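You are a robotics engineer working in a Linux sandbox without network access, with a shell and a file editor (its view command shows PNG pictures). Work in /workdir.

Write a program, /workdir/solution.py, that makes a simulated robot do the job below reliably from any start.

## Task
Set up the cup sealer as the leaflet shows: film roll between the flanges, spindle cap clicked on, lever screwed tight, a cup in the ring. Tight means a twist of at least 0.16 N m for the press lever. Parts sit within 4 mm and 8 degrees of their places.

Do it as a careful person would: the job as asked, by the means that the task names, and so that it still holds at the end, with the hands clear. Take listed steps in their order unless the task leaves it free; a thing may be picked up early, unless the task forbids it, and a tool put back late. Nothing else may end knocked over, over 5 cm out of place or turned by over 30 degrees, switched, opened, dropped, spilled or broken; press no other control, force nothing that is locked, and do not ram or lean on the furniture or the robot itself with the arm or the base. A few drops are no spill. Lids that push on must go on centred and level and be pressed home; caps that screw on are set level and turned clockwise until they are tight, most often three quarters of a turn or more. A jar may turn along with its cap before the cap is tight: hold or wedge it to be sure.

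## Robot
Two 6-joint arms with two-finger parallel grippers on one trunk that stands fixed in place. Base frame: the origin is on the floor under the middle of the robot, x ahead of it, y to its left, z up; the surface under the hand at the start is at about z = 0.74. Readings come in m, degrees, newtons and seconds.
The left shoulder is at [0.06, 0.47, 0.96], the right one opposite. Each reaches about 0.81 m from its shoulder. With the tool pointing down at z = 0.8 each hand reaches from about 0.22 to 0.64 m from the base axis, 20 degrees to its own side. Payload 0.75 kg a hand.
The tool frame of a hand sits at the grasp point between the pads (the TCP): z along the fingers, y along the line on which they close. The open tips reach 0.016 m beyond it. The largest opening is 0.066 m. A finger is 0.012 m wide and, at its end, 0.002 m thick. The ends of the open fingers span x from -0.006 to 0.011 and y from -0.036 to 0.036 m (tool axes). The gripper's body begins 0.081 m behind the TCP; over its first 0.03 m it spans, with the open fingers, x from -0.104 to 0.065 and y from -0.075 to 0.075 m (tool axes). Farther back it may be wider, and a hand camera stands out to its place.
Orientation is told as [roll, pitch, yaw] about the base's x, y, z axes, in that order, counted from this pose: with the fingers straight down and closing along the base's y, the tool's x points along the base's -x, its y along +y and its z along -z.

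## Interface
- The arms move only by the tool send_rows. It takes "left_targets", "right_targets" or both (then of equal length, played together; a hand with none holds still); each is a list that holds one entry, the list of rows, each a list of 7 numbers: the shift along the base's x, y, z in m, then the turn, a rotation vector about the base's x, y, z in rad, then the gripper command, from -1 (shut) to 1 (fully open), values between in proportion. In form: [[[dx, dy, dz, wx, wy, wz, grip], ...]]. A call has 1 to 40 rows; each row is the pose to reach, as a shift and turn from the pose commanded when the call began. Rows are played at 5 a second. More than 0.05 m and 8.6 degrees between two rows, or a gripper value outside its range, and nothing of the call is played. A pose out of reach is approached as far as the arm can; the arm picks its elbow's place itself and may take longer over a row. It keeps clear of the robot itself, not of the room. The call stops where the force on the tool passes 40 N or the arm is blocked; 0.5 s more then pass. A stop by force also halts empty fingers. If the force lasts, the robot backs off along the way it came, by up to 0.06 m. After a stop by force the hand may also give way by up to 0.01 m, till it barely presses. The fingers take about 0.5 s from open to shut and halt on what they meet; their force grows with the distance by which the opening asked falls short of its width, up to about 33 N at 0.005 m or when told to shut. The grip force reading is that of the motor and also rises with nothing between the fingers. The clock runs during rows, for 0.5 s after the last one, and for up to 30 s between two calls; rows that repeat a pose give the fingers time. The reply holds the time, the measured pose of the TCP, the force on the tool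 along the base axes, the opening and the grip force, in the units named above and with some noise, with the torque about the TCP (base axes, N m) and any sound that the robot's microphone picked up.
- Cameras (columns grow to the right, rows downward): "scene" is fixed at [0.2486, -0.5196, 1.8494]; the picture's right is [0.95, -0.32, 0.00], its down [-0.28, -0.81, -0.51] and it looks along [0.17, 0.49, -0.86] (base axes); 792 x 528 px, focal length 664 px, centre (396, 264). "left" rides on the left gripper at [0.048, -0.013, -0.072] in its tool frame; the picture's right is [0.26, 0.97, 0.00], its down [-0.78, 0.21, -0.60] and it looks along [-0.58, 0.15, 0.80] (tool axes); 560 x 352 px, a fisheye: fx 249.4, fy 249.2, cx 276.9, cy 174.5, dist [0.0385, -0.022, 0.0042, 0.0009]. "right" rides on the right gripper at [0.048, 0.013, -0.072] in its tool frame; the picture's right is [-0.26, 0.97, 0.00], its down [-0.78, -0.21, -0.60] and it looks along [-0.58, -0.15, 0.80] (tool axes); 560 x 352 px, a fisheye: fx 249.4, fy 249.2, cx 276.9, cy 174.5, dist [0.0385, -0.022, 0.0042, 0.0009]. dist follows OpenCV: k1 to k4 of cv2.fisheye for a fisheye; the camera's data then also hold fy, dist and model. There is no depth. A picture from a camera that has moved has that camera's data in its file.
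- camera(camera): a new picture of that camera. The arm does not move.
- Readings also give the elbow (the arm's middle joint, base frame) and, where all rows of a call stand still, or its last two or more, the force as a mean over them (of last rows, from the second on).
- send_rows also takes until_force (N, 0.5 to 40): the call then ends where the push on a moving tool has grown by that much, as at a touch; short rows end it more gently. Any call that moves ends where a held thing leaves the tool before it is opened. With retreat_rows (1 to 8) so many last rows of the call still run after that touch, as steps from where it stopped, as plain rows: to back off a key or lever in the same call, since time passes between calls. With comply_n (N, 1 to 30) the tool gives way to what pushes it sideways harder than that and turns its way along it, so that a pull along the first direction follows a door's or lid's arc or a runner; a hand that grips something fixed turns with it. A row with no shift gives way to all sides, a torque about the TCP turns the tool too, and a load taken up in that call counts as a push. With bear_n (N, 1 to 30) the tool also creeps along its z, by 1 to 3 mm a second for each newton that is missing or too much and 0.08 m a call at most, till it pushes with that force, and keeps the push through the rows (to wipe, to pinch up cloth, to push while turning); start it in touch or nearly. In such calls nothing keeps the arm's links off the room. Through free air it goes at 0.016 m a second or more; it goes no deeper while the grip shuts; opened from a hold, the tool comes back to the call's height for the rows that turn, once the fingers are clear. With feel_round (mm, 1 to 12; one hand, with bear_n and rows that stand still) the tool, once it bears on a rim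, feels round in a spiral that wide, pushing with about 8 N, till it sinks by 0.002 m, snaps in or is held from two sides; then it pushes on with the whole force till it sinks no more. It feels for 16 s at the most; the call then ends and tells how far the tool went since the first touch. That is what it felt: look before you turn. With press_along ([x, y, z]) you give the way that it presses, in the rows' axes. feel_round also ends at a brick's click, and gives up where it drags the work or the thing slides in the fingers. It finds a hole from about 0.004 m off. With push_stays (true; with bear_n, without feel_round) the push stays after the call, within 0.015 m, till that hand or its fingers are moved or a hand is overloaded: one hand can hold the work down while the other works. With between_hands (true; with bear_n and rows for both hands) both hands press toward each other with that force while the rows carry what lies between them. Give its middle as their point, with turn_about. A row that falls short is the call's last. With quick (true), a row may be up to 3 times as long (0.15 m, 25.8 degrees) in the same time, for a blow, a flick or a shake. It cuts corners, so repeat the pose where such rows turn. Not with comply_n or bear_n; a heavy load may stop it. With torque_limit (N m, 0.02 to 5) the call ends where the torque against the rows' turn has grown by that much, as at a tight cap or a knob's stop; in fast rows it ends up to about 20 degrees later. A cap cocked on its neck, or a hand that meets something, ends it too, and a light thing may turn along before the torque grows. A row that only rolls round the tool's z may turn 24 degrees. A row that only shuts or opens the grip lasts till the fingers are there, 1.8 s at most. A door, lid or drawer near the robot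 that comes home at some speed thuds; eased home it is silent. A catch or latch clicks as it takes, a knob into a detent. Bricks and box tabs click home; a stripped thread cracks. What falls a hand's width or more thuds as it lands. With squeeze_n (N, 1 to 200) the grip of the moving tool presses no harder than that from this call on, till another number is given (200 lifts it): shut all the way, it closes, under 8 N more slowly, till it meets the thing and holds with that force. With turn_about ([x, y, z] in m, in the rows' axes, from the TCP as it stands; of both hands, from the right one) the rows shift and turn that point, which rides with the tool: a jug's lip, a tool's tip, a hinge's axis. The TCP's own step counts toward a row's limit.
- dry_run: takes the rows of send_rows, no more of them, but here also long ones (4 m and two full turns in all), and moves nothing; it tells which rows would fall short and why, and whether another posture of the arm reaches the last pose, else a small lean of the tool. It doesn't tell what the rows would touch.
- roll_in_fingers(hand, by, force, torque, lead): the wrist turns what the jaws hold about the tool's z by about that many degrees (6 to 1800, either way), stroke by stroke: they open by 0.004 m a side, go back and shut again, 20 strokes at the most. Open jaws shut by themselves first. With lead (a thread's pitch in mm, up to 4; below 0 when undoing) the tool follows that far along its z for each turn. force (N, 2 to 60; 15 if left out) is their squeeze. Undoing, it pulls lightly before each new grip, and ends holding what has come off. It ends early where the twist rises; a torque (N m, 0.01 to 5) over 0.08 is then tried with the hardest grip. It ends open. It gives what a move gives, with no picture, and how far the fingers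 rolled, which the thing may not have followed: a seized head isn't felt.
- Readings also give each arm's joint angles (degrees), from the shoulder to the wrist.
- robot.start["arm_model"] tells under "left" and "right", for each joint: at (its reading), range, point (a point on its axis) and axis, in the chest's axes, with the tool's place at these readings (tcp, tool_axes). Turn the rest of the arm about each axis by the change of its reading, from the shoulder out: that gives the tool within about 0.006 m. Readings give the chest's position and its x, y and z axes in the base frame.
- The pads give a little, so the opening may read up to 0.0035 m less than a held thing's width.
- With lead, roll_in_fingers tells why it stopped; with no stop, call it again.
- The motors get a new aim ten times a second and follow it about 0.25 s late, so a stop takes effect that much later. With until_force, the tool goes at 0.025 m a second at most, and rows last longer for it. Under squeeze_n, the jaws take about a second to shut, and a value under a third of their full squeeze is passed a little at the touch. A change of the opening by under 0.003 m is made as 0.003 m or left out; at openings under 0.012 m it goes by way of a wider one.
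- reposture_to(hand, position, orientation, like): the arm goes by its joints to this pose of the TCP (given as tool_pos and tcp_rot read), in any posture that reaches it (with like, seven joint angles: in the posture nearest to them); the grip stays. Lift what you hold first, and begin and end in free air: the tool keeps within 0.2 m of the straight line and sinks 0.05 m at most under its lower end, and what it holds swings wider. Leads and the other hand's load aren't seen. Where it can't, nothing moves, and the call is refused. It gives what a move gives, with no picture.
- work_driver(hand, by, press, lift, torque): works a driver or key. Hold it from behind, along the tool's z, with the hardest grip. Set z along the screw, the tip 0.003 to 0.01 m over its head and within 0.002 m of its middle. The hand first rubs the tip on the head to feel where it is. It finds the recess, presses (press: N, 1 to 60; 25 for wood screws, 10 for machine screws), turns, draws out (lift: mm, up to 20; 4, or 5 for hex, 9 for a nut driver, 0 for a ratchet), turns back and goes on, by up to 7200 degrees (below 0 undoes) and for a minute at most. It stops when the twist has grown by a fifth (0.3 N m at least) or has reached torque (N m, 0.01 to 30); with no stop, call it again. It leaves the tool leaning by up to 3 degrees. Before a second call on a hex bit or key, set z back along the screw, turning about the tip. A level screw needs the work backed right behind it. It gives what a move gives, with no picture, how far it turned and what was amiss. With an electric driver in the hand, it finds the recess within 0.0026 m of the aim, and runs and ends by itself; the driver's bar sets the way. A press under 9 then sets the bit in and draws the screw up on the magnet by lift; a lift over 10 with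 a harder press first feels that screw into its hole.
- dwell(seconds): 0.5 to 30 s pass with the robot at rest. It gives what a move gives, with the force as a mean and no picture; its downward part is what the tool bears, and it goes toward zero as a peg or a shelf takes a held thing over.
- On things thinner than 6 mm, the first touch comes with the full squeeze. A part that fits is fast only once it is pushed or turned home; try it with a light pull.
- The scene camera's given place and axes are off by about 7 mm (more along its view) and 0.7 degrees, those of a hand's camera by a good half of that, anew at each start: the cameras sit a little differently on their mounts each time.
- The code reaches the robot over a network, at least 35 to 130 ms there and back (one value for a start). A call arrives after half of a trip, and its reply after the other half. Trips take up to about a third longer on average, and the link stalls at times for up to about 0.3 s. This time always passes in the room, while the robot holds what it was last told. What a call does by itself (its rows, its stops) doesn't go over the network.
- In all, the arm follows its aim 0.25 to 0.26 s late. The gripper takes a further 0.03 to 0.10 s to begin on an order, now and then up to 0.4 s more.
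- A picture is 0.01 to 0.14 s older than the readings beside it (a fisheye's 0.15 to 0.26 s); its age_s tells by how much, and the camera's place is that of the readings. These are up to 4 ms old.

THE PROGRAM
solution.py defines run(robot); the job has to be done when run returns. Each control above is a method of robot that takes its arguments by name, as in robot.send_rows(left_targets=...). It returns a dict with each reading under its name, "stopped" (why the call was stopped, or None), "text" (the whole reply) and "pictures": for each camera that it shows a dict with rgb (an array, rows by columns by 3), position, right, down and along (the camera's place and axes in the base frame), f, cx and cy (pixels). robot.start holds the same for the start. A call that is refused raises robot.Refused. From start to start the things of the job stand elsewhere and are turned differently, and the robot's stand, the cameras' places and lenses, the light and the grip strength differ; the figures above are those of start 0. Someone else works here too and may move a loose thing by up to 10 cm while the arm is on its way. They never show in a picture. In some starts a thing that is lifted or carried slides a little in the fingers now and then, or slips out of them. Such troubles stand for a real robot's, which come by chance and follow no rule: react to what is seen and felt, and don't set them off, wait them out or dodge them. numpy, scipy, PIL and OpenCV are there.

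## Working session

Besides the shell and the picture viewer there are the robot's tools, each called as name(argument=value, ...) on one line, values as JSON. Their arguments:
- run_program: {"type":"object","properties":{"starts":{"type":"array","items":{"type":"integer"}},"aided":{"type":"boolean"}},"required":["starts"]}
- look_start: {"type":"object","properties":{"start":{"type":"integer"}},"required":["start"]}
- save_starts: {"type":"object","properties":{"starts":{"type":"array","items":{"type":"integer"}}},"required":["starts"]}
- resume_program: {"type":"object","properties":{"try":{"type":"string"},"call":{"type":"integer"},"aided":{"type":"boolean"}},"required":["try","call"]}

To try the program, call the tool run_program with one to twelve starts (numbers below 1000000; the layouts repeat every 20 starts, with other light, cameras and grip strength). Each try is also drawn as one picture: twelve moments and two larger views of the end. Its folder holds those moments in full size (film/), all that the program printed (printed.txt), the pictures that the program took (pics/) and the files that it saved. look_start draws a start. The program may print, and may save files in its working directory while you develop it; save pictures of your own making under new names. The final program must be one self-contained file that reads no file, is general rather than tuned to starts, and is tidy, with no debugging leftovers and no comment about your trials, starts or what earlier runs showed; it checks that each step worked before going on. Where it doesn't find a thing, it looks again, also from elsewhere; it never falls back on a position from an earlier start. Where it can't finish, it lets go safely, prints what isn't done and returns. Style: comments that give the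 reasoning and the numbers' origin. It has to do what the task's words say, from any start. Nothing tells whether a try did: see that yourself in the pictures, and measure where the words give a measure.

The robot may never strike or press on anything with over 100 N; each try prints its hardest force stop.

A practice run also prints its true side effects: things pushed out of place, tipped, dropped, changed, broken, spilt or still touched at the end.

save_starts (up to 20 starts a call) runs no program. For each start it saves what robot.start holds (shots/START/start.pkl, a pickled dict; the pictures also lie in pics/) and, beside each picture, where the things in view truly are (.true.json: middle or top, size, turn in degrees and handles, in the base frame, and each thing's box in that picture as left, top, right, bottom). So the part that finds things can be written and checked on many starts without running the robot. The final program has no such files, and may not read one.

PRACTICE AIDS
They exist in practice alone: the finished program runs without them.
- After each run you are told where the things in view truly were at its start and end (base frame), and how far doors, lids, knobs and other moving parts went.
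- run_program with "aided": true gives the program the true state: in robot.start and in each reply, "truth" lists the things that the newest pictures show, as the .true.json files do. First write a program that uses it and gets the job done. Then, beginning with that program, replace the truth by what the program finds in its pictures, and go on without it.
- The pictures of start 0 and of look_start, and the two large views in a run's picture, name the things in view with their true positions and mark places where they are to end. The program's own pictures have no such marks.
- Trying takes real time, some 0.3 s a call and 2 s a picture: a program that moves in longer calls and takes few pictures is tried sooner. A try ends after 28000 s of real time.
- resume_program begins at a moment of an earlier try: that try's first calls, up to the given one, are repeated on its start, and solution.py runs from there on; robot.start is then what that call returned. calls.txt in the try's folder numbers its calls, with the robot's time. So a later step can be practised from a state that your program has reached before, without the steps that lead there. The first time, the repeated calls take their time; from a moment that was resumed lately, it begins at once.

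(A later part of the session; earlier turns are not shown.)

```bash
cd /workdir && cat src/h_hand.py src/k_kit.py
```

```text
# ---------------------------------------------------------------- moving a hand

OPEN = 0.066
STIFFNESS = np.array([135, 50, 230, 40, 60, 20])  # N m per rad: the motors' torque against how far they lag
PARK = {side: inverse(side, pose(DOWN, (0.28, SHOULDER[side][1], 1.15))) for side in SENSE}


class Stopped(Trouble):
    """The robot ended a move by itself."""


class Friction:
    """How far each joint's command must lead for the joint to move: a sag, plus a dead band in the way it goes.

    Per joint, a Kalman filter learns (sag, sag per N m of gravity, dead band) from where each move ends."""

    def __init__(self):
        self.x = np.array([[0, 0, 0, 0, 0, 0], [0, -0.13, -0.1, -0.25, -0.13, -0.04],
                           [0.16, 0.9, 0.42, 0.15, 0.28, 0.2]]).T * DEG
        doubt = np.array([[0.1, 0.3, 0.2, 0.15, 0.15, 0.15], [0.001, 0.04, 0.05, 0.2, 0.2, 0.2],
                          [0.05, 0.15, 0.1, 0.06, 0.08, 0.08]]).T * DEG
        self.P = doubt[:, :, None] ** 2 * np.eye(3)

    def lead(self, moment, way):
        return self.x[:, 0] + self.x[:, 1] * moment + self.x[:, 2] * way

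    def doubt(self, angles):
        self.P[:, 0, 0] += np.square(angles)

    def learn(self, moment, way, lead):
        miss = lead - self.lead(moment, way)
        for j in np.flatnonzero(np.abs(way) > 0.99):
            h = np.array([1, moment[j], way[j]])
            # Friction differs by about 0.1 degrees from move to move; a miss far beyond that is more likely a touch.
            total = h @ self.P[j] @ h + (0.1 * DEG) ** 2
            total *= max(1.0, abs(miss[j]) / (3 * math.sqrt(total)))
            gain = self.P[j] @ h / total
            self.x[j] += gain * miss[j]
            self.P[j] -= np.outer(gain, gain) * total


class Hand:
    """One arm. Poses are the true ones of the fingers; postures are true joint angles unless named as read."""

    def __init__(self, robot, side, room, calibration):
        self.robot, self.side, self.room, self.calibration = robot, side, room, calibration
        self.friction = Friction()
        self.mount, self.wood = MOUNT[side], None
        self.grip = OPEN  # the opening asked for
        self.held, self.width = None, 0.0  # the part in the fingers, and its width there
        self.command = None  # the pose last commanded, to which rows are relative
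        self.adrift = False  # a stop leaves that pose known only roughly
        self.other, self.sounds = None, []
        self.note(robot.start)

    # -- readings

    def call(self, control, **arguments):
        try:
            reply = getattr(self.robot, control)(**arguments)
        except self.robot.Refused as refusal:
            raise Trouble("the robot refused a move: %s" % refusal) from None
        self.other.note(reply)
        self.note(reply)
        self.sounds += [str(reply["heard"])] if reply.get("heard") else []

    def note(self, reply):
        side = self.side
        self.reply = reply
        self.opening = reply[side + "_opening"]
        self.force = np.array(reply[side + "_ft_force"], float)
        turn = Rotation.from_euler("xyz", reply[side + "_tcp_rot"], degrees=True).as_matrix() @ DOWN
        self.read = np.radians(reply[side + "_joint angles"])[[0, 1, 3, 4, 5, 6]]
        self._sharpen(pose(turn, reply[side + "_tool_pos"]), 0.05 * DEG, 0.035 * DEG)
        self.announce()

    def announce(self):
        """Tell the room where this arm and its load are."""
        tool, (shoulder, _, elbow, wrist, _, _), _ = chain(self.side, self.q)
        own = {self.side + " hand": (hand_shape(self.opening), tool),
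               self.side + " forearm": (LIMB, frame(wrist - elbow, EY, elbow)),
               self.side + " upper arm": (LIMB, frame(elbow - shoulder, EY, shoulder))}
        if self.held is not None:
            self.held.pose = self.tool @ self.held.in_hand
            own[self.held.name] = (self.held.shape, self.held.pose)
        self.room.things.update(own)
        self.room.own[self.side] = tuple(own)

    def _sharpen(self, T, turn_doubt, joint_doubt):
        """Joint angles come rounded to 0.1 degrees, or 1 mm at the hand; a read pose gives them more finely."""
        F = forward(self.side, self.read)
        weights = 1 / np.array([turn_doubt] * 3 + [0.1 * MM] * 3)
        J = jacobian(self.side, self.read, F[:3, 3]) * weights[:, None]
        miss = np.r_[rot_vector(T[:3, :3] @ F[:3, :3].T), T[:3, 3] - F[:3, 3]] * weights
        self.read = self.read + np.linalg.solve(J.T @ J + np.eye(6) / joint_doubt ** 2, J.T @ miss)

    @property
    def q(self):
        return self.read + self.calibration.errors(self.side, self.read)

    @property
    def tool(self):
        return self.calibration.tool(self.side, self.read)

    def parked(self):
        return effort(self.q - PARK[self.side]) < 0.08

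    def holds(self):
        """Whether the fingers stand at the held part's width; the pads give by up to 3.5 mm."""
        return self.held is not None and max(self.width - 0.0045, 0.2 * self.width) < self.opening < self.width + 0.004

    def posture(self, T):
        return inverse(self.side, T @ inv(self.calibration.hand(self.side)))

    def balls(self):
        if self.held is None:
            return hand_balls(self.side, max(self.opening, self.grip))
        own = self.held.shape.balls
        return np.r_[hand_balls(self.side, self.opening), np.c_[apply(self.held.in_hand, own[:, :3]), own[:, 3]]]

    def look(self):
        view = View(self.robot.camera(camera=self.side)["pictures"][self.side])
        self._sharpen(view.given @ inv(MOUNT[self.side]), 0.02 * DEG, 0.1 * DEG)
        return self.study(view)

    def study(self, view):
        """Tell a picture what is in its way, and find its true pose from the sealer in it."""
        view.usable &= ~finger_mask(view, self.mount, self.opening)
        view.blockers = {name: thing for name, thing in self.room.things.items() if not name.startswith(self.side)}
        view.wood, view.read = self.wood, {hand.side: hand.read for hand in (self, self.other)}
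        self.calibration.learn(self.side, self.read, self.mount, view)
        view.blockers["sealer"] = self.room.things["sealer"] = (SEALER, self.calibration.sealer())
        return view

    # -- motion

    def reposture(self, q):
        """Go by the robot's own joint move, which also makes the commanded pose known."""
        T = forward(self.side, q)
        angles = Rotation.from_matrix(T[:3, :3] @ DOWN).as_euler("xyz", degrees=True)
        self.call("reposture_to", hand=self.side, position=T[:3, 3].tolist(), orientation=angles.tolist(),
                  like=np.insert(np.degrees(q), 2, 0).tolist())
        self.command, self.adrift = T, False

    def send(self, commands):
        """Play commanded postures as rows, with more rows put in where a step is near the limit of 0.05 m or 8.6 degrees."""
        poses, last = [], self.command
        for T in forward_many(self.side, np.array(commands))[0]:
            distance, angle = apart(last, T)
            count = int(max(distance / 0.047, angle / (8 * DEG))) + 1
            poses += [between(last, T, (k + 1) / count) for k in range(count)]
            last = T
        for first in range(0, len(poses), 40):
            batch = poses[first:first + 40]
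            rows = [[*(T[:3, 3] - self.command[:3, 3]).tolist(), *rot_vector(T[:3, :3] @ self.command[:3, :3].T).tolist(),
                     min(1.0, self.grip / OPEN * 2 - 1)] for T in batch]
            self.call("send_rows", **{self.side + "_targets": [rows]})
            self.command = batch[-1]
            if self.reply["stopped"]:
                # The robot now holds the arm where it is, so its command lies above it by the sag.
                self.command, self.adrift = forward(self.side, self.aim(self.read)), True
                self.friction.doubt(0.3 * DEG)
                raise Stopped("the %s arm was stopped: %s" % (self.side, self.reply["stopped"]))

    def strain(self, q, push=(0, 0, 0)):
        """How far the joints give under the held part's weight and under a push with the tool."""
        tool = forward(self.side, q)
        torque = jacobian(self.side, q, tool[:3, 3])[3:].T @ push
        if self.held is not None:
            torque += jacobian(self.side, q, apply(tool @ self.held.in_hand, self.held.centre))[5] * self.held.weight
        return torque / STIFFNESS

    def aim(self, q, way=0.0, push=(0, 0, 0)):
        """The command that takes the joints, going this way, to a read posture."""
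        return q + self.friction.lead(moments(self.side, q), way) + self.strain(q, push)

    def follow(self, path, push=None, ease=True):
        """Follow postures, one a row, leading each joint by its friction; with ease the lead is then taken back.

        A push, even one of zero, says that the hand may touch something; it builds up over the first rows."""
        path = np.array(path) - [self.calibration.errors(self.side, q) for q in path]
        # Under 0.01 degrees a row, a joint's creep inside its dead band keeps up with less than the full lead.
        ways = np.clip(np.diff(np.r_[[self.read if push is None else path[0]], path], axis=0) / (0.01 * DEG), -1, 1)
        force = np.zeros(3) if push is None else np.array(push, float)
        commands = [self.aim(q, way, force * min(1.0, (k + 1) / 4)) for k, (q, way) in enumerate(zip(path, ways))]
        self.friction.doubt(0.02 * DEG + 0.15 * DEG * min(1.0, effort(path[-1] - self.read) / 0.3))
        self.send(commands + ([self.aim(path[-1], ways[-1], force)] * 2 + [self.aim(path[-1], 0, force)]) * ease)
        if push is None:
            self.friction.learn(moments(self.side, path[-1]), ways[-1], commands[-1] - self.strain(path[-1]) - self.read)

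    def travel(self, goal, haste=1.0):
        """Go to a posture by a path that keeps clear of everything known; the narrower the path, the slower."""
        for margin, speed in ((0.025, 0.16), (0.014, 0.1), (0.008, 0.06)):
            corners = self.room.route(self.side, self.q, goal, self.balls(), margin)
            if corners is not None:
                break
        else:
            raise NoPath("no free path for the %s arm" % self.side)
        try:
            self.follow([a + (b - a) * share for a, b in zip(corners, corners[1:])
                         for share in eased(max(effort(b - a), 0.35 * np.abs(b - a).max()) / (speed * haste))])
        except Stopped:
            # Stretched out, the arm stops for its own friction; anywhere else it has met something or lost its load.
            if self.read[2] > WELL_BENT + 10 * DEG or haste < 0.3 or (self.held is not None and not self.holds()):
                raise
            self.travel(goal, haste / 2)
        if self.adrift:
            self.reposture(self.aim(self.read))
            self.friction.doubt(0.3 * DEG)

    def trace(self, poses, push=None, ease=True):
        path = self.posture(np.array(poses))
        if slack(path).min() < -6 * DEG:
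            raise Trouble("a straight move of the %s hand leaves its reach" % self.side)
        self.follow(path, push, ease)

    def line(self, T, speed=0.06, start=None, push=None):
        """Go to a pose in a straight line, from where the hand is or from start."""
        start = self.tool if start is None else start
        distance, angle = apart(start, T)
        shares = eased(max(distance, 0.15 * angle) / speed)
        self.trace([between(start, T, share) for share in (shares if push is None else np.r_[0, shares])], push)

    def wiggle(self, T, point, way, radius, force):
        """Press a point of the tool frame along a way while it circles about where pose T has it and rocks about the way."""
        side = frame(way, np.roll(way, 1))[:3, :3]
        angles = np.arange(33) * 2 * math.pi / 10
        sizes = radius * np.minimum(1, np.minimum(angles, angles[::-1]) / 3)
        self.trace([shift(size * side @ (math.cos(a), math.sin(a), 0)) @ turned(T, way * 4 * size * math.sin(0.62 * a), apply(T, point))
                    for a, size in zip(angles, sizes)], force * way)

    def settle(self, T, point=(0, 0, 0), tolerance=1.0 * MM, along=None, tries=6):
        """Bring a point of the tool frame to where pose T has it, by the readings; errors along a given axis count little.

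        A joint lands about 0.1 degrees off its aim, so the last millimetre is left to as few joints as will do."""
        goal = apply(T, point)
        weights = np.eye(6) * ([0.03] * 3 + [1] * 3)  # a degree weighs like half a millimetre
        if along is not None:
            weights[3:, 3:] -= 0.8 * np.outer(along, along)
        for attempt in range(tries + 1):
            tool, q = self.tool, self.q
            miss = weights @ np.r_[rot_vector(T[:3, :3] @ tool[:3, :3].T), goal - apply(tool, point)]
            if norm(miss) < tolerance or attempt == tries:
                break
            J = weights @ jacobian(self.side, q, apply(tool, point))
            options = []
            for use in grid(*[(False, True)] * 6)[1:]:
                step = np.zeros(6)
                step[use] = np.linalg.solve(J[:, use].T @ J[:, use] + 1e-5 * np.eye(use.sum()), J[:, use].T @ miss)
                options.append((norm(miss - J @ step) ** 2 + np.square(J[:, use] * 0.09 * DEG).sum(), step))
            step = min(options, key=lambda option: option[0])[1]
            self.follow([q + step * share for share in eased(effort(step) / 0.03)])
        return norm(miss)

    def set_grip(self, opening, rows=3):
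        """Move the fingers only, with the arm's command in the middle of its dead bands, so that it pushes nowhere."""
        self.grip = opening
        self.send([self.aim(self.read)] * rows)

    def swing(self, T, centre, angles, push=None, ease=True):
        """Turn pose T about an upright line, clockwise from the first of two angles to the second."""
        first, last = angles
        shares = np.r_[0, eased(abs(last - first) / (40 * DEG))]
        self.trace([turned(T, -EZ * (first + (last - first) * share), centre) for share in shares], push, ease)

    def torque(self, centre):
        """What the motors give, joints' friction and all, to turn the hand clockwise about an upright line."""
        poses = np.array([turned(self.tool, -EZ * a, centre) for a in (-0.01, 0.01)])
        rates = np.diff(self.posture(poses), axis=0)[0] / 0.02
        wrench = np.r_[self.reply[self.side + "_wrist_torque"], self.force]
        return -wrench @ jacobian(self.side, self.read, forward(self.side, self.read)[:3, 3]) @ rates


def eased(seconds):
    """The shares of a move, one for each row of 0.2 s, starting and ending gently."""
    count = max(1, math.ceil(seconds / 0.2))
    speeds = np.minimum(np.minimum(np.arange(count + min(count - 1, 2)), np.arange(count + min(count - 1, 2))[::-1]) + 1, 3)
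    return np.cumsum(speeds) / speeds.sum()


def viewpoints(hand, target, ways, distances, costs=0.0):
    """Postures from which the hand's camera looks at a point, which then shows just beyond the open fingertips.

    The best come first: by the cost given for each way, by how near they look from and by how far the arm must go."""
    rolls = twists(np.outer(np.arange(0, 360, 15) * DEG, (0, 0, 1, 0, 0, 0)))
    centring = pose(rot(swing(unit((0, -0.15, 1)), EZ))) @ inv(hand.mount)
    eyes = np.array([[frame(way, np.array([0.3, 1, 0.1]), target - unit(way) * d) for d in distances] for way in ways])
    Q = hand.posture(eyes[:, :, None] @ rolls @ centring)
    costs = (np.reshape(costs, (-1, 1, 1)) + 2 * np.array(distances)[:, None] + 0.5 * effort(Q - hand.q) + 0.1 * np.abs(Q[..., 3])
             + 3 * np.maximum(WELL_BENT - Q[..., 2], 0))
    reached = slack(Q) > 3 * DEG
    Q = Q[reached][np.argsort(costs[reached])[:600]]
    return Q[hand.room.gaps(hand.side, Q, hand_balls(hand.side, OPEN)) > 0.03] if len(Q) else Q


# ---------------------------------------------------------------- how each part is held and where it belongs

STAND_OFF, LIFT, RUN_UP = 0.06, 0.06, 0.025  # back from a grip, up from the table, and before a seat's mouth


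class Grips:
    """Tool poses in a part's frame that all meet the same width. Each option is (the point between the pads that
    lies `reach` short of the fingertips, the way the fingers point, the line on which they close, reach, cost)."""

    def __init__(self, width, opening, options):
        self.width, self.opening = width * MM, opening * MM
        self.poses = np.array([frame(along, side * np.array(across, float), np.array(point) * MM) @ shift((0, 0, reach * MM - TIP))
                               for point, along, across, reach, _ in options for side in (-1, 1)])
        self.costs = np.repeat([option[-1] for option in options], 2)


def leaning(way, toward, degrees):
    return math.cos(degrees * DEG) * np.array(way) + math.sin(degrees * DEG) * np.array(toward)


def across_axis(width, opening, heights, leans, reaches):
    """Grips across a round part's axis. heights and reaches map to their costs; a lean is toward the part's z."""
    return Grips(width, opening, [((0, 0, z), leaning(-EX, EZ, lean), EY, reach, heights[z] + reaches[reach] + 0.001 * abs(lean))
                                  for z in heights for lean in leans for reach in reaches])


class Seat:
    """A part's place in the sealer's frame and the way it goes in. Distances count back from the place: at `mouth`
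    the part meets what takes it, and from `safe` on it stays there when let go. `nose` is the point of the part
    that goes in first. The run-up is reached from `aside`. `others` are (place, worth) that will do as well.
    A screw is safe only after a clockwise `turn`."""

    def __init__(self, place, way, mouth, safe=0.0, nose=(0, 0, 0), aside=(0, 0, 0), others=(), turn=0):
        self.place, self.way, self.mouth, self.safe, self.turn = place, np.array(way, float), mouth * MM, safe * MM, turn
        self.nose, self.aside = np.array(nose) * MM, np.array(aside) * MM
        self.places, self.worths = zip((place, 2.0), *others)

    def short_by(self, distance, variant=0):
        return shift(-self.way * distance) @ self.places[variant]

    def approach(self, variant):
        """The places through which the part goes until it is safe."""
        run = [self.short_by(d, variant) for d in np.linspace(self.mouth + RUN_UP, self.safe, 4)]
        turns = [run[-1] @ pose(rot_z(-a * DEG)) for a in range(20, self.turn + 1, 20)]
        return np.array([shift(self.aside) @ run[0]] * bool(self.aside.any()) + run + turns)


def on_spindle(y, nose, outward=False, safe=None, slant=0):
    """A seat on the spindle for a part whose origin comes to y and whose leading face lies `nose` beyond that."""
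    place = frame(-EY if outward else EY, EZ, np.array([SPINDLE_X, y, SPINDLE_Z]) * MM)
    mouth = y + nose - SPINDLE_TIP
    others = [(turned(place, EZ * slant * DEG, apply(place, EZ * nose * MM)), 0.8)] if slant else []
    return Seat(place, EY, mouth, 0 if safe is None else mouth - safe, (0, 0, nose), others=others)


def in_forks(fork, either_way, aside):
    place = frame(EY, EZ, np.array([fork[0], 0, fork[1] + 3.7]) * MM)
    return Seat(place, -EZ, 15, aside=aside, others=[(place @ pose(rot_y(math.pi)), 2.0)] * either_way)


def upright(x, z):
    return shift(np.array([x, 0, z]) * MM)


def make_parts():
    """The parts in the leaflet's order. The first way of lying is the one on its rest, the others are those after a fall."""
    def flange(name, seat):
        part = Part(name, FLANGE, {"orange": np.r_[round_about(34, 2, 16), round_about(15, 13, 6)]},
                    [lying(47.7, -2), standing(), standing(20, True)], rest=(44, 120, 26))
        return part.goes(seat, 0.4, Grips(4, 26, [((r, 0, 2), leaning(-EX, EY, lean), EZ, 10, 0.015 * (r - 31))
                                                  for r in (31, 34, 37, 40) for lean in range(-75, 76, 15)]),
                         across_axis(37, 54, {14: 0}, range(-70, -19, 10), {5: 0.1, 8: 0}))

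    def rod(width):
        return across_axis(width, width + 14, {0: 0, -25: 0.1, 25: 0.1, -58: 0.35, 58: 0.35}, range(-45, 46, 15),
                           {3: 0.4, 5: 0.2, 9: 0})

    roll = Part("film roll", ROLL, {"film": np.r_[on_axis(-58, 58) + (0, 16, 0), on_axis(-58, 58) - (0, 16, 0)],
                                    "teal": on_axis(-15, 25, 4)}, [lying(36), lying(28.5)], rest=(100, 56, 12))
    cap = Part("cap", CAP, {"black": np.r_[round_about(10, 6, 6), round_about(10, 20, 6)]}, [lying(28), lying(19)], rest=(40, 44, 12))
    roller = Part("roller", ROLLER, {"grey": on_axis(-85, 85, 16)}, [lying(26), lying(8)], rest=(90, 34, 20), glints=True)
    winder = Part("winder", WINDER, {"blue": np.r_[on_axis(-72, 72, 12), round_about(8, -100, 6)]}, [lying(26), lying(11, -2.3)],
                  rest=(90, 34, 20))
    pan = Part("pan", PAN, {"grey": np.r_[grid((-38, -13, 13, 38), (-42, -14, 14, 42), [5]), grid([-51], (-16, 0, 16), [31])]},
               [standing()], is_round=False)
    ring = Part("ring", RING, {"grey": round_about(50.5, 20, 24)}, [standing()])
    cup = Part("cup", CUP, {"grey": np.r_[round_about(46, 104, 16), on_axis(5, 95, 5), round_about(25, 50, 8)]}, [standing()])
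    lever = Part("lever", LEVER, {"red": on_axis(135, 192, 6), "grey": on_axis(52, 120, 6)}, [lying(7, 3), standing(4)], glints=True)
    cap.buttons, cap.spread = np.zeros((1, 3)), 0.0
    pan.buttons, pan.spread = grid([-52.5], (-19, 0, 19), [23.5]) * MM, OPEN
    # The pan is set down between the rails as far in as the tray lets the hand go; at 160 mm it barely stands on the base.
    pan.entry = Seat(upright(-130, 12.5), -EZ, 5.3, aside=(-20, 0, 15),
                     others=[(upright(-140, 12.5), 1.5), (upright(-150, 12.5), 0.9), (upright(-159, 12.5), 0.5)])
    # The lever's stud of 15 mm drops 6 mm into the boss before its thread begins.
    lever.entry = Seat(upright(BOSS_X, BOSS_TOP - 6), -EZ, 6, turn=40)
    roll.ends_alike = cap.ends_alike = True
    cap.fastening, lever.fastening = "click", "thread"
    return [
        flange("inner flange", on_spindle(SPINDLE_ROOT - 20, 20, safe=23, slant=6)),
        roll.goes(on_spindle(SPINDLE_ROOT - 85, 65, safe=90), 1.5,
                  across_axis(57.5, 66, {0: 0, -15: 0.1, 15: 0.1, -30: 0.25, 30: 0.25}, range(-50, 51, 10), {14: 0})),
        flange("outer flange", on_spindle(SPINDLE_ROOT - 150, 0, True, safe=24)),
        cap.goes(on_spindle(SPINDLE_ROOT - 196.4, 26.4), 0.2, across_axis(37, 56, {12: 0}, range(10, 71, 10), {7: 0.1, 11: 0})),
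        roller.goes(in_forks(LOW_FORK, True, (-30, 0, 10)), 1.0, rod(15)),
        winder.goes(in_forks(TOP_FORK, False, (0, 0, 0)), 0.5, rod(16)),
        pan.goes(Seat(upright(RAIL_BACK - 47, 12.5), EX, 95, 55), 0.7,
                 Grips(49, 66, [((-51, 0, 26), leaning(-EZ, EX, lean), EY, 6, 0) for lean in range(-40, 61, 5)])),
        ring.goes(Seat(upright(HOLE_X, TRAY_TOP - 8), -EZ, 8), 0.6,
                  Grips(11, 30, [((50.5, 0, 17), leaning(-EZ, EY, lean), EX, 5, 0.003 * abs(lean)) for lean in range(-45, 46, 15)])),
        cup.goes(Seat(upright(HOLE_X, TRAY_TOP + 12 - 102), -EZ, 102, 12), 0.1,
                 Grips(4, 24, [((46, 0, 102), leaning(-EZ, EY, lean), EX, 7, 0.003 * abs(lean)) for lean in range(-45, 46, 15)])),
        lever.goes(Seat(upright(BOSS_X, BOSS_TOP - 15), -EZ, 15, 9), 1.2,
                   across_axis(29.4, 50, {142: 0, 158: 0.1, 174: 0.2}, range(-60, 1, 10), {7: 0.15, 11: 0}),
                   across_axis(13.2, 30, {85: 0, 108: 0}, range(-60, 1, 10), {5: 0.2, 8: 0.05}))]


def make_block():
    return Part("block", BLOCK, {"brown": grid((-27, -9, 9, 27), (-27, -9, 9, 27), [48])}, [standing()], is_round=False)
```

```bash
cd /workdir && cat src/l_plan.py src/m_bench.py src/dbg.py
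```

```text
# ---------------------------------------------------------------- choosing a grip

# What each joint should have to spare. A nearly straight elbow or wrist makes the hand's place unsteady.
SPARE = np.array([10, 10, 22, 10, 14, 10]) * DEG


def comfort(hand, runs, opening, ignore=()):
    """How well an arm manages runs of tool poses: 1 with enough to spare at every joint and 10 mm all round
    (4 mm for the fingers), below 0 not at all."""
    Q = hand.posture(runs)
    rating = np.minimum((np.minimum(Q - LOWEST, HIGHEST - Q) / SPARE).min((-1, -2)), 2.0)
    rating[np.abs(np.diff(Q, axis=-2)).max((-1, -2), initial=0) > 60 * DEG] = -1
    balls = hand_balls(hand.side, opening)
    balls[:FINGER_BALLS, 3] -= 6 * MM
    ignore = (*ignore, *(name for name in hand.room.things if name.startswith(tuple(SENSE))))  # the other arm will make way
    for k in range(Q.shape[-2]):
        good = rating > 0
        if good.any():
            rating[good] = np.minimum(rating[good], hand.room.gaps(hand.side, Q[good][:, k], balls, ignore) / 0.01)
    return rating


def merit(*comforts, cost=0.0):
    """Chiefly the least of some comforts, up to 1; far below 0 where one of them is nil."""
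    least = functools.reduce(np.minimum, comforts)
    return np.where(least > 0, np.minimum(least, 1) + 0.05 * sum(comforts) - cost, -9)


def best_index(ratings):
    return np.unravel_index(ratings.argmax(), ratings.shape)


def backed(tools):
    """Runs that lead to these tool poses along the fingers."""
    return tools[..., None, :, :] @ shifts(np.outer((0, 0.3, 0.6, 1), (0, 0, -STAND_OFF)))


def spun(part, poses):
    """The poses at every turn about a round part's axis, along a new first dimension."""
    angles = np.arange(0, 360, 10) * DEG if part.is_round else [0.0]
    return twists(np.outer(angles, (0, 0, 1, 0, 0, 0)))[:, None] @ poses


def rate_picking(hand, part, grips):
    tools = part.pose @ spun(part, grips.poses)
    lifted = shifts(np.outer((0.5, 1), EZ * LIFT)) @ tools[..., None, :, :]
    return np.minimum(comfort(hand, backed(tools), grips.opening), comfort(hand, lifted, grips.width, (part.name,)))


def rate_moving(hand, part, places, in_part, width):
    """For tool poses in the part's frame: the comfort of taking the part through some places and leaving it at the last."""
    runs = places @ in_part[..., None, :, :]
    return np.minimum(comfort(hand, runs, width, (part.name,)), comfort(hand, backed(runs[..., -1, :, :]), width + 0.008, (part.name,)))


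def rate_placing(hand, part, seat, in_part, width):
    """The comfort of putting the part safely in a seat, for each of the seat's variants along a new first dimension."""
    return np.array([np.minimum(rate_moving(hand, part, hand.calibration.sealer() @ seat.approach(variant), in_part, width), worth)
                     for variant, worth in enumerate(seat.worths)])


def choose_grip(hands, part, seat):
    """The merit, the hand, the family of grips and the tool pose in the part's frame that best serve both picking and placing."""
    options = [(-9, None, None, None)]
    for hand in hands:
        for grips in part.grips:
            picking = rate_picking(hand, part, grips)
            usable = np.flatnonzero(picking.max(0) > 0)
            if len(usable):
                in_part, picking = spun(part, grips.poses[usable]), picking[:, usable]
                placing = rate_placing(hand, part, seat, in_part, grips.width).max((0, 1))
                ratings = merit(picking.max(0), placing, cost=grips.costs[usable])
                k = ratings.argmax()
                options.append((ratings[k], hand, grips, in_part[picking[:, k].argmax(), k]))
    return max(options, key=lambda option: option[0])


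def choose_slide(hands, part, short):
    """For a part that is `short` of its seat: how near to it the best new grip brings it, the hand, the family
    of grips and the tool pose in the part's frame."""
    options = [(-9, None, None, None, None)]
    for hand in hands:
        for grips in part.grips:
            in_part = spun(part, grips.poses)
            costs = np.broadcast_to(grips.costs, in_part.shape[:2])
            taking = comfort(hand, backed(part.pose @ in_part), grips.opening)
            in_part, costs, taking = in_part[taking > 0], costs[taking > 0], taking[taking > 0]
            for end in np.arange(0, max(short - 0.012, MM), 0.012) if len(taking) else []:
                places = np.array([hand.calibration.sealer() @ part.seat.short_by(d) for d in np.linspace(short, end, 4)])
                moving = rate_moving(hand, part, places @ spin_of(part, inv(places[0]) @ part.pose), in_part, grips.width)
                ratings = merit(taking, moving, cost=0.3 * costs + 0.3 * (end > 0) + 0.6 * end / short)
                options.append((ratings.max(), end, hand, grips, in_part[ratings.argmax()]))
    return max(options, key=lambda option: option[0])


def choose_stroke(hands, part):
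    """The longest clockwise stroke, up to 100 degrees, with which a hand can turn a standing part by its first family of
    grips: its angle, the hand and the tool pose in the part's frame at which it begins."""
    grips, options = part.grips[0], []
    for hand in hands:
        in_part = spun(part, grips.poses)[::-1]
        tools = part.pose @ in_part
        steps = comfort(hand, np.stack([tools, np.roll(tools, -1, axis=0)], axis=2), grips.opening, (part.name,))
        steps[effort(hand.posture(tools) - hand.posture(np.roll(tools, -1, axis=0))) > 0.15] = -1  # near a wrist flip
        least = comfort(hand, backed(tools), grips.opening)
        for count in range(1, 11):
            least = np.minimum(least, np.roll(steps, 1 - count, axis=0))
            ratings = merit(least, cost=0.2 * grips.costs - 0.06 * count)
            options.append((ratings.max(), count * 10 * DEG, hand, in_part[best_index(ratings)]))
    rating, angle, hand, in_part = max(options, key=lambda option: option[0])
    if rating < -1:
        raise Trouble("neither hand can turn the %s" % part.name)
    return angle, hand, in_part


class Poke:
    """A push with a fingertip that brings a part, `short` of its seat, nearer to it. Under the tray the hand's lean
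    has to change on the way, so the best start is bred from random ones and then followed as far as it goes."""

    STEP, GAP = 0.008, 0.005

    def __init__(self, hand, part, short):
        self.hand, self.part, self.lots = hand, part, np.random.default_rng(2)
        self.way = hand.calibration.sealer()[:3, :3] @ part.seat.way
        turns = twists(np.c_[Rotation.random(9000, random_state=2).as_rotvec(), np.zeros((9000, 3))])
        turns = turns[(turns[:, 2, 2] < 0.1) & (turns[:, :3, 2] @ self.way > 0)]
        buttons = apply(part.pose, part.buttons)[self.lots.integers(len(part.buttons), size=len(turns))]
        tips = np.outer(self.lots.choice((-0.5, 0.5), len(turns)), (0, part.spread, 0)) + (3.5 * MM, 0, TIP - 2 * MM)
        for scatter in np.array([8, 4, 2, 1.5]) * DEG:
            tools, costs = self._touching(turns, buttons, tips)
            runs = np.concatenate([self._along(tools, [min(short, self.STEP)]), backed(shift(-self.GAP * self.way) @ tools)], axis=1)
            ratings = np.minimum(comfort(hand, runs, part.spread, (part.name,)), 1.2) - costs
            best = np.repeat(np.argsort(-ratings)[:40], 12)
            self.rating, self.path = ratings[best[0]], [tools[best[0]]]
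            turn, button, tip = turns[best[0]], buttons[best[0]], tips[best[0]]
            turns, buttons, tips = self._scattered(turns[best], scatter), buttons[best], tips[best]
        self.end = short
        for gone in np.linspace(0, short, math.ceil(short / self.STEP) + 1)[1:]:
            turns = self._scattered(np.tile(turn, (120, 1, 1)), 3 * DEG)
            tools, costs = self._touching(turns, button[None], tip[None])
            tools = self._along(tools, [gone])
            ratings = np.minimum(comfort(hand, tools, part.spread, (part.name,)), 1.2) - costs - 0.01 * (np.arange(120) > 0)
            if ratings.max() < min(0.4, self.rating - 0.1):
                break
            turn, self.end, self.rating = turns[ratings.argmax()], short - gone, min(self.rating, ratings.max())
            self.path.append(tools[ratings.argmax(), 0])
        self.merit = self.rating - 0.3 * (self.end > 0) - self.end / short if self.rating > 0 and self.end < short else -9

    def _scattered(self, turns, scatter):
        """The turns, all but the first a little changed."""
        changes = self.lots.normal(0, scatter, (len(turns), 6)) * (1, 1, 1, 0, 0, 0)
        changes[0] = 0
        return twists(changes) @ turns

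    def _along(self, tools, distances):
        return shifts(np.outer(distances, self.way)) @ tools[:, None]

    def _touching(self, turns, buttons, tips):
        """The tool poses at which the fingers just touch the part, and their costs: a straight push is best,
        and it has to be the tip that touches."""
        tools, left = shifts(buttons - 0.02 * self.way) @ turns @ shifts(-tips), np.full(len(turns), 0.02)
        balls = hand_balls(self.hand.side, self.part.spread)[:FINGER_BALLS]
        for _ in range(3):
            local = inv(self.part.pose) @ tools
            centres = balls[:, :3] @ local[:, :3, :3].transpose(0, 2, 1) + local[:, None, :3, 3]
            gaps = (self.part.shape.distance(centres.reshape(-1, 3)).reshape(len(tools), -1) - balls[:, 3]).min(1)
            tools[:, :3, 3] += np.outer(gaps, self.way)
            left -= gaps
        return tools, 0.15 * (1 - turns[:, :3, 2] @ self.way) + 100 * np.maximum(left - 0.012, 0)


def spin_of(part, T):
    """The turn about a round part's axis that comes nearest to T."""
    return pose(rot_z(math.atan2(T[1, 0] - T[0, 1], T[0, 0] + T[1, 1]) * part.is_round))


# ---------------------------------------------------------------- looking

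class Bench:
    """The two hands and what they know of the table."""

    def __init__(self, robot):
        self.robot, self.room = robot, Room()
        scene = View(robot.start["pictures"]["scene"])
        place, share = find_sealer(scene)
        self.calibration = Calibration(*place)
        self.room.things.update(sealer=(SEALER, self.calibration.sealer()), leaflet=(LEAFLET, find_leaflet(scene)))
        self.hands = [Hand(robot, side, self.room, self.calibration) for side in ("right", "left")]
        for hand, other in (self.hands, self.hands[::-1]):
            hand.other = other
            view = View(robot.start["pictures"][hand.side])
            hand.mount = fit_mount(hand.side, view, hand.opening)[0]
            hand.study(view)
        for hand in self.hands:
            hand.reposture(PARK[hand.side])
        self.parts, self.block = make_parts(), make_block()

    def use(self, hand):
        """One arm works at a time; the other waits over its own side of the table."""
        other = hand.other
        if other.held is None and not other.parked():
            other.travel(PARK[other.side])
        return hand

    def peek(self, hand, postures):
        """A picture from the first of these postures that can be reached, as a list of one view or none."""
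        hand.grip = OPEN
        for q in postures[:3]:
            try:
                hand.travel(q)
            except NoPath:
                continue
            return [hand.look()]
        return []

    def tour(self, hand):
        """Pictures of the sealer in unlike postures, for the calibration."""
        side, views, used = -SENSE[self.use(hand).side], [], [hand.q]
        for target, way in (((-0.03, 0, 0.18), (0.5, -0.6 * side, -0.6)), ((0.03, 0.06 * side, 0.2), (0.1, -0.7 * side, -0.7)),
                            ((-0.08, 0, 0.15), (0.4, -0.8 * side, -0.5))):
            Q = viewpoints(hand, apply(self.calibration.sealer(), target), [way], (0.3, 0.36))
            views += self.peek(hand, sorted(Q, key=lambda q: -min(norm(q - u) for u in used)) if views else Q)
            used.append(hand.q)
        return views

    def sweep(self, hand, scatter=0.0):
        """Pictures of the hand's side of the table."""
        places = np.array([(0.34, 0.2), (0.52, 0.22), (0.68, 0.22), (0.66, 0.42), (0.5, 0.42), (0.34, 0.4)])
        places = places * (1, -SENSE[self.use(hand).side]) + (0, self.calibration.sealer()[1, 3])
        return sum((self.overlook(hand, place) for place in self.room.lots.normal(places, scatter)), [])

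    def overlook(self, hand, place):
        target, ways = np.array([*place, TABLE + 0.01]), np.array([(0, 0, -1), (0.25, 0, -1), (0.5, 0, -1)])
        hidden = [self.room.hidden(target - 0.34 * way, target[None], self.room.own[hand.side])[0] for way in ways]
        return self.peek(hand, viewpoints(hand, target, ways, (0.34, 0.38), 0.1 * np.arange(3) + hidden))

    def survey(self):
        """Find every part. Until they are known, the hands stay above the tallest of them."""
        self.room.floor = TABLE + 0.21
        seen = {hand: self.tour(hand) + self.sweep(hand) for hand in self.hands}
        self.room.floor = TABLE
        for hand, views in seen.items():
            for view in views:
                view.pose = self.calibration.tool(hand.side, view.read[hand.side]) @ hand.mount
                view.doubt = np.diag(Calibration.LEFT_OVER)
        self.room.things["leaflet"] = (LEAFLET, refit_leaflet(seen[self.hands[0]], self.room.things["leaflet"][1]))
        for hand, views in seen.items():
            for view in views:
                view.blockers.update({name: self.room.things[name] for name in ("sealer", "leaflet")})
            hand.wood = wood_tone(views)
            for view in views:
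                view.wood = hand.wood
        finder = Finder(sum(seen.values(), []))
        for part in self.parts + [self.block]:
            self.find(finder, part)
        inner, _, outer = self.parts[:3]
        # The flanges come lying the way they go on, hubs apart.
        if inner.pose is not None and outer.pose is not None and inner.pose[1, 2] < outer.pose[1, 2]:
            first = inner.pose
            self.record(inner, outer.pose, True)
            self.record(outer, first, True)

    def find(self, finder, part):
        fit = finder.find(part, [p for p in self.parts + [self.block] if p is not part and p.name in self.room.things], 12)
        if fit is None:
            return False
        # The two ends of the roll and of the cap look alike. They come with the roll's mark and the cap's closed end
        # to the right, and a part that has been shifted is taken to point much as it did.
        before = EY if part.pose is None else part.pose[:3, 2]
        flip = part.ends_alike and fit.pose[:3, 2] @ before < 0
        self.record(part, turned(fit.pose, math.pi * flip * fit.pose[:3, 0], apply(fit.pose, part.centre)), True)
        for view in finder.views:
            view.blockers[part.name] = (part.shape, part.pose)
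        return True

    def search(self, part):
        """Look for a part on the table: first round about its last place, then everywhere."""
        self.room.things.pop(part.name, None)
        self.room.floor = TABLE + 0.13
        try:
            if part.pose is not None:
                middle = part.middle[:2]
                hand = self.use(self.nearest(part))
                views = sum((self.overlook(hand, middle + step) for step in grid((-0.07, 0.07), (-0.07, 0.07))[[0, 1, 3, 2]]), [])
                if views and self.find(Finder(views, middle - 0.22, middle + 0.22), part):
                    return
            if not self.find(Finder(self.sweep(self.hands[0], 0.03) + self.sweep(self.hands[1], 0.03)), part):
                raise Trouble("the %s can't be found" % part.name)
        finally:
            self.room.floor = TABLE

    def nearest(self, part):
        return self.hands[int(part.middle[1] > self.calibration.sealer()[1, 3])]

    def record(self, part, T, on_table=False):
        part.pose = T
        self.room.things[part.name] = (part.shape, T)
        if on_table and part.its_rest() is not None:
            self.room.things[part.name + " rest"] = part.its_rest()

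    def side_view(self, hand, part, unlike=(), target=None):
        """A close picture that shows much of a part, along a way well apart from the given ones."""
        target = part.middle if target is None else target
        ways = np.array([(math.cos(a) * math.cos(b), math.sin(a) * math.cos(b), -math.sin(b))
                         for b, count in ((88 * DEG, 1), (62 * DEG, 8), (40 * DEG, 14), (20 * DEG, 18))
                         for a in np.arange(count) * 2 * math.pi / count])
        own = [name for name in self.room.things if name.startswith(hand.side)]
        costs = []
        for way in ways:
            points = apply(part.pose, part.shape.edges(apply(inv(part.pose), target - 0.25 * way))[0][::4])
            hidden = self.room.hidden(target - 0.25 * way, points, (*own, part.name)).mean()
            alike = max([0] + [1 - math.sqrt(max(0, 1 - (way @ other) ** 2)) / 0.75 for other in unlike])
            costs.append(1.5 * hidden + 1.2 * alike)
        return self.peek(hand, viewpoints(hand, target, ways, (0.18, 0.23, 0.29, 0.36), costs))

    def close_fit(self, hand, part, views):
        """Fit a resting part in views of which the last is the hand's present one. Also gives the pose for that hand's use."""
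        fit = part.fit(views, part.pose, 3 * MM, 2.5 * DEG, 2 * MM, 2 * DEG)
        if not fit.believable:
            raise Trouble("the %s is not where it was" % part.name)
        self.record(part, fit.pose)
        return hand.tool @ hand.mount @ inv(views[-1].pose) @ fit.seen[-1]


# ---- development hooks
import pickle, traceback, time, resource
WALL={}; T0=time.time()
def usage(): return 'wall %.0f cpu %.0f rss %.0f MB '%(time.time()-T0,time.process_time(),resource.getrusage(0).ru_maxrss/1024)+' '.join('%s %.0f'%kv for kv in WALL.items())
from PIL import Image, ImageDraw
np.set_printoptions(precision=1, suppress=True, linewidth=200)
class DBG: n=0; robot=None; t=0; bench=None; log=open('log.txt','w')
def say(*a): print('%6.1f'%DBG.t,*a,file=DBG.log,flush=True)
def dump(fit,label):
    ims=[]
    for o,sure in fit.found:
        v=o.view; im=cv2.resize(v.rgb,None,fx=1.5,fy=1.5,interpolation=cv2.INTER_CUBIC).copy()
        for p,s in zip(o.pixels,sure):
            q=(p+.5)*1.5-.5; cv2.circle(im,(int(q[0]*16),int(q[1]*16)),11,(0,255,0) if s>.5 else (255,0,255),-1,cv2.LINE_AA,4)
        f=getattr(v,'fit',None)
        if f is not None and f is not fit:
            for o2,sure2 in f.found:
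                for p in o2.pixels:
                    q=(p+.5)*1.5-.5; cv2.circle(im,(int(q[0]*16),int(q[1]*16)),8,(0,200,255),-1,cv2.LINE_AA,4)
        ims.append(im[::-1,::-1])
    if ims:
        DBG.n+=1; I=Image.fromarray(np.concatenate(ims,axis=1)); ImageDraw.Draw(I).text((3,3),'%d %s'%(DBG.n,label),fill=(255,255,0)); I.save('f%03d.jpg'%DBG.n,quality=88)
    return DBG.n
_track=track; DBG.on=False
def track(views,shape,*a,**k):
    f=_track(views,shape,*a,**k)
    if DBG.on and shape is not SEALER:
        import sys
        fr=sys._getframe(1); who=fr.f_code.co_name+'<'+fr.f_back.f_code.co_name
        if 'find' not in who: say('  fit f%03d'%dump(f,who),who,'share %.2f support %.0f z'%(f.share,f.support),f.x,'sealer',' '.join('-' if getattr(v,'fit',None) is None else '%.2f/%.0f'%(v.fit.share,v.fit.support) for v in views))
    return f
_note=Hand.note
def note(self,r):
    _note(self,r); DBG.t=r['time']
    extra=[l for l in r['text'].split('\n') if l and not l.startswith(('time','left','right','chest'))]
    if extra and DBG.on and self.side=='left': say('  TEXT',' | '.join(extra)[:300])
Hand.note=note
def wrapm(cls,name,after):
    f=getattr(cls,name)
    def g(self,*a,**k):
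        r=f(self,*a,**k)
        if DBG.on: after(self,r,*a,**k)
        return r
    setattr(cls,name,g)
def err(h,T): return (h.tool[:3,3]-T[:3,3])*1000
wrapm(Hand,'line',lambda h,r,T,*a,**k: say('  line',h.side[0],'err',err(h,T),'F',h.force,'q',(h.q/DEG).round()))
wrapm(Hand,'settle',lambda h,r,T,*a,**k: say('  settle %.1f'%(r*1000),err(h,T)))
wrapm(Hand,'wiggle',lambda h,r,T,p,w,rad,F: say('  wiggle',rad,F,err(h,T),'F',h.force))
wrapm(Hand,'travel',lambda h,r,q,*a,**k: say('  travel',h.side[0],(q/DEG).round(),'err',(h.q-q)/DEG))
wrapm(Hand,'set_grip',lambda h,r,*a,**k: say('  grip %.1f force %.1f'%(h.opening*1000,h.reply[h.side+'_finger_force'])))
wrapm(Guide,'enter',lambda g,r: say(' enter',r,'depth %.1f'%((g.seat.mouth-g.short)*1000)))
wrapm(Guide,'slide',lambda g,r,end,*a: say(' slide to %.1f: short %.1f'%(end*1000,g.short*1000)))
_cg=choose_grip
def choose_grip(hands,part,seat):
    r=_cg(hands,part,seat)
    if r[1] and __import__('sys')._getframe(1).f_code.co_name=='pick': say('choose',part.name,'%.2f'%r[0],r[1].side,part.grips.index(r[2]),'p',r[3][:3,3]*1000,'z',r[3][:3,2])
    return r
_cs=choose_slide
def choose_slide(hands,part,short):
    r=_cs(hands,part,short)
    if r[2]: say('slide',part.name,'%.2f'%r[0],'to %.0f'%(r[1]*1000),r[2].side,part.grips.index(r[3]),'p',r[4][:3,3]*1000,'z',r[4][:3,2])
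    return r

class Counter:
    def __init__(s,r,n=0): s.r=r; s.n=n; s.start=r.start; s.Refused=r.Refused
    def __getattr__(s,k):
        f=getattr(s.r,k)
        def g(**a):
            s.n+=1; t=time.time(); r=f(**a); WALL[k]=WALL.get(k,0)+time.time()-t; return r
        return g
def snap(b,name):
    H={h.side:dict(mount=h.mount,wood=h.wood,command=h.command,grip=h.grip,width=h.width,held=h.held and h.held.name,fr=vars(h.friction),reply={k:v for k,v in h.reply.items() if k!='pictures'}) for h in b.hands}
    st=dict(n=b.robot.n,cal=vars(b.calibration),H=H,parts={p.name:(p.pose,p.in_hand) for p in b.parts+[b.block]},more={p.name:(p.origin,p.fastened) for p in b.parts},things={k:(vars(s),T) for k,(s,T) in b.room.things.items()})
    pickle.dump(st,open('%s.pkl'%name.replace(' ','_'),'wb')); say('SNAP',name,'call',b.robot.n,usage())
def restore(robot,path):
    import glob
    st=pickle.load(open(glob.glob('/workdir/runs/'+path+'.pkl')[0],'rb'))
    b=Job.__new__(Job); b.robot=Counter(robot,st['n']); b.robot.start=st['H']['left']['reply']; b.room=Room(); b.calibration=Calibration(0,0,0); vars(b.calibration).update(st['cal'])
    b.parts,b.block=make_parts(),make_block(); P={p.name:p for p in b.parts+[b.block]}
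    for k,(pose_,ih) in st['parts'].items(): P[k].pose,P[k].in_hand=pose_,ih
    for k,(o,f) in st.get('more',{}).items(): P[k].origin,P[k].fastened=o,f
    for k,(v,T) in st['things'].items():
        s=Shape.__new__(Shape); vars(s).update(v); b.room.things[k]=({'sealer':SEALER,'leaflet':LEAFLET,'furniture':FURNITURE}.get(k) or (P[k].shape if k in P else s),T)
    b.hands=[Hand(b.robot,side,b.room,b.calibration) for side in ('right','left')]
    for h,o in (b.hands,b.hands[::-1]):
        d=st['H'][h.side]; h.other=o; h.mount,h.wood,h.command,h.grip,h.width=d['mount'],d['wood'],d['command'],d['grip'],d['width']; h.held=P.get(d['held']); vars(h.friction).update(d['fr']); h.announce()
    DBG.on=True; b.P=P
    return b
def fresh(robot):
    b=Job(Counter(robot)); b.survey(); DBG.on=True; snap(b,'survey'); b.P={p.name:p for p in b.parts}; return b
wrapm(Poke,'__init__',lambda k,r,h,part,short: say('poke',part.name,h.side,'merit %.2f rating %.2f short %.0f end %.0f'%(k.merit,k.rating,short*1000,k.end*1000),k.path[0][:3,2],k.path[-1][:3,2]))

wrapm(Job,'measure',lambda b,r,h,p,*a: say('MEASURE',p.name,'short %.1f aside %.1f tilt %.1f'%tuple(np.array(b.miss(p))/(MM,MM,DEG))))
wrapm(Hand,'torque',lambda h,r,c: say('  torque %.2f'%r))
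wrapm(Guide,'catch_thread',lambda g,r: say(' thread caught',r,'short %.1f'%(g.short*1000)))
_cst=choose_stroke
def choose_stroke(hands,part):
    r=_cst(hands,part); say('stroke %.0f'%(r[0]/DEG),r[1].side,'p',r[2][:3,3]*1000,'z',r[2][:3,2]); return r
_print=print
def print(*a,**k):
    if "file" in k: _print(*a,**k)
    if 'file' not in k: say('PRINT',*a, '|', '<'.join(f.name for f in traceback.extract_tb(__import__('sys').exc_info()[2])[::-1]))
_install=Job.install
def install(b,p):
    DBG.on=True; snap(b,p.name); say('=====',p.name); _install(b,p)
Job.install=install
_init=Bench.__init__
Bench.__init__=lambda b,robot: _init(b,robot if isinstance(robot,Counter) else Counter(robot))
def rest_from(b,names):
    try:
        for n in names: b.install(b.P[n])
        snap(b,'end')
    except Trouble as t: print('FAILED',t)
    b.clear_away()
```

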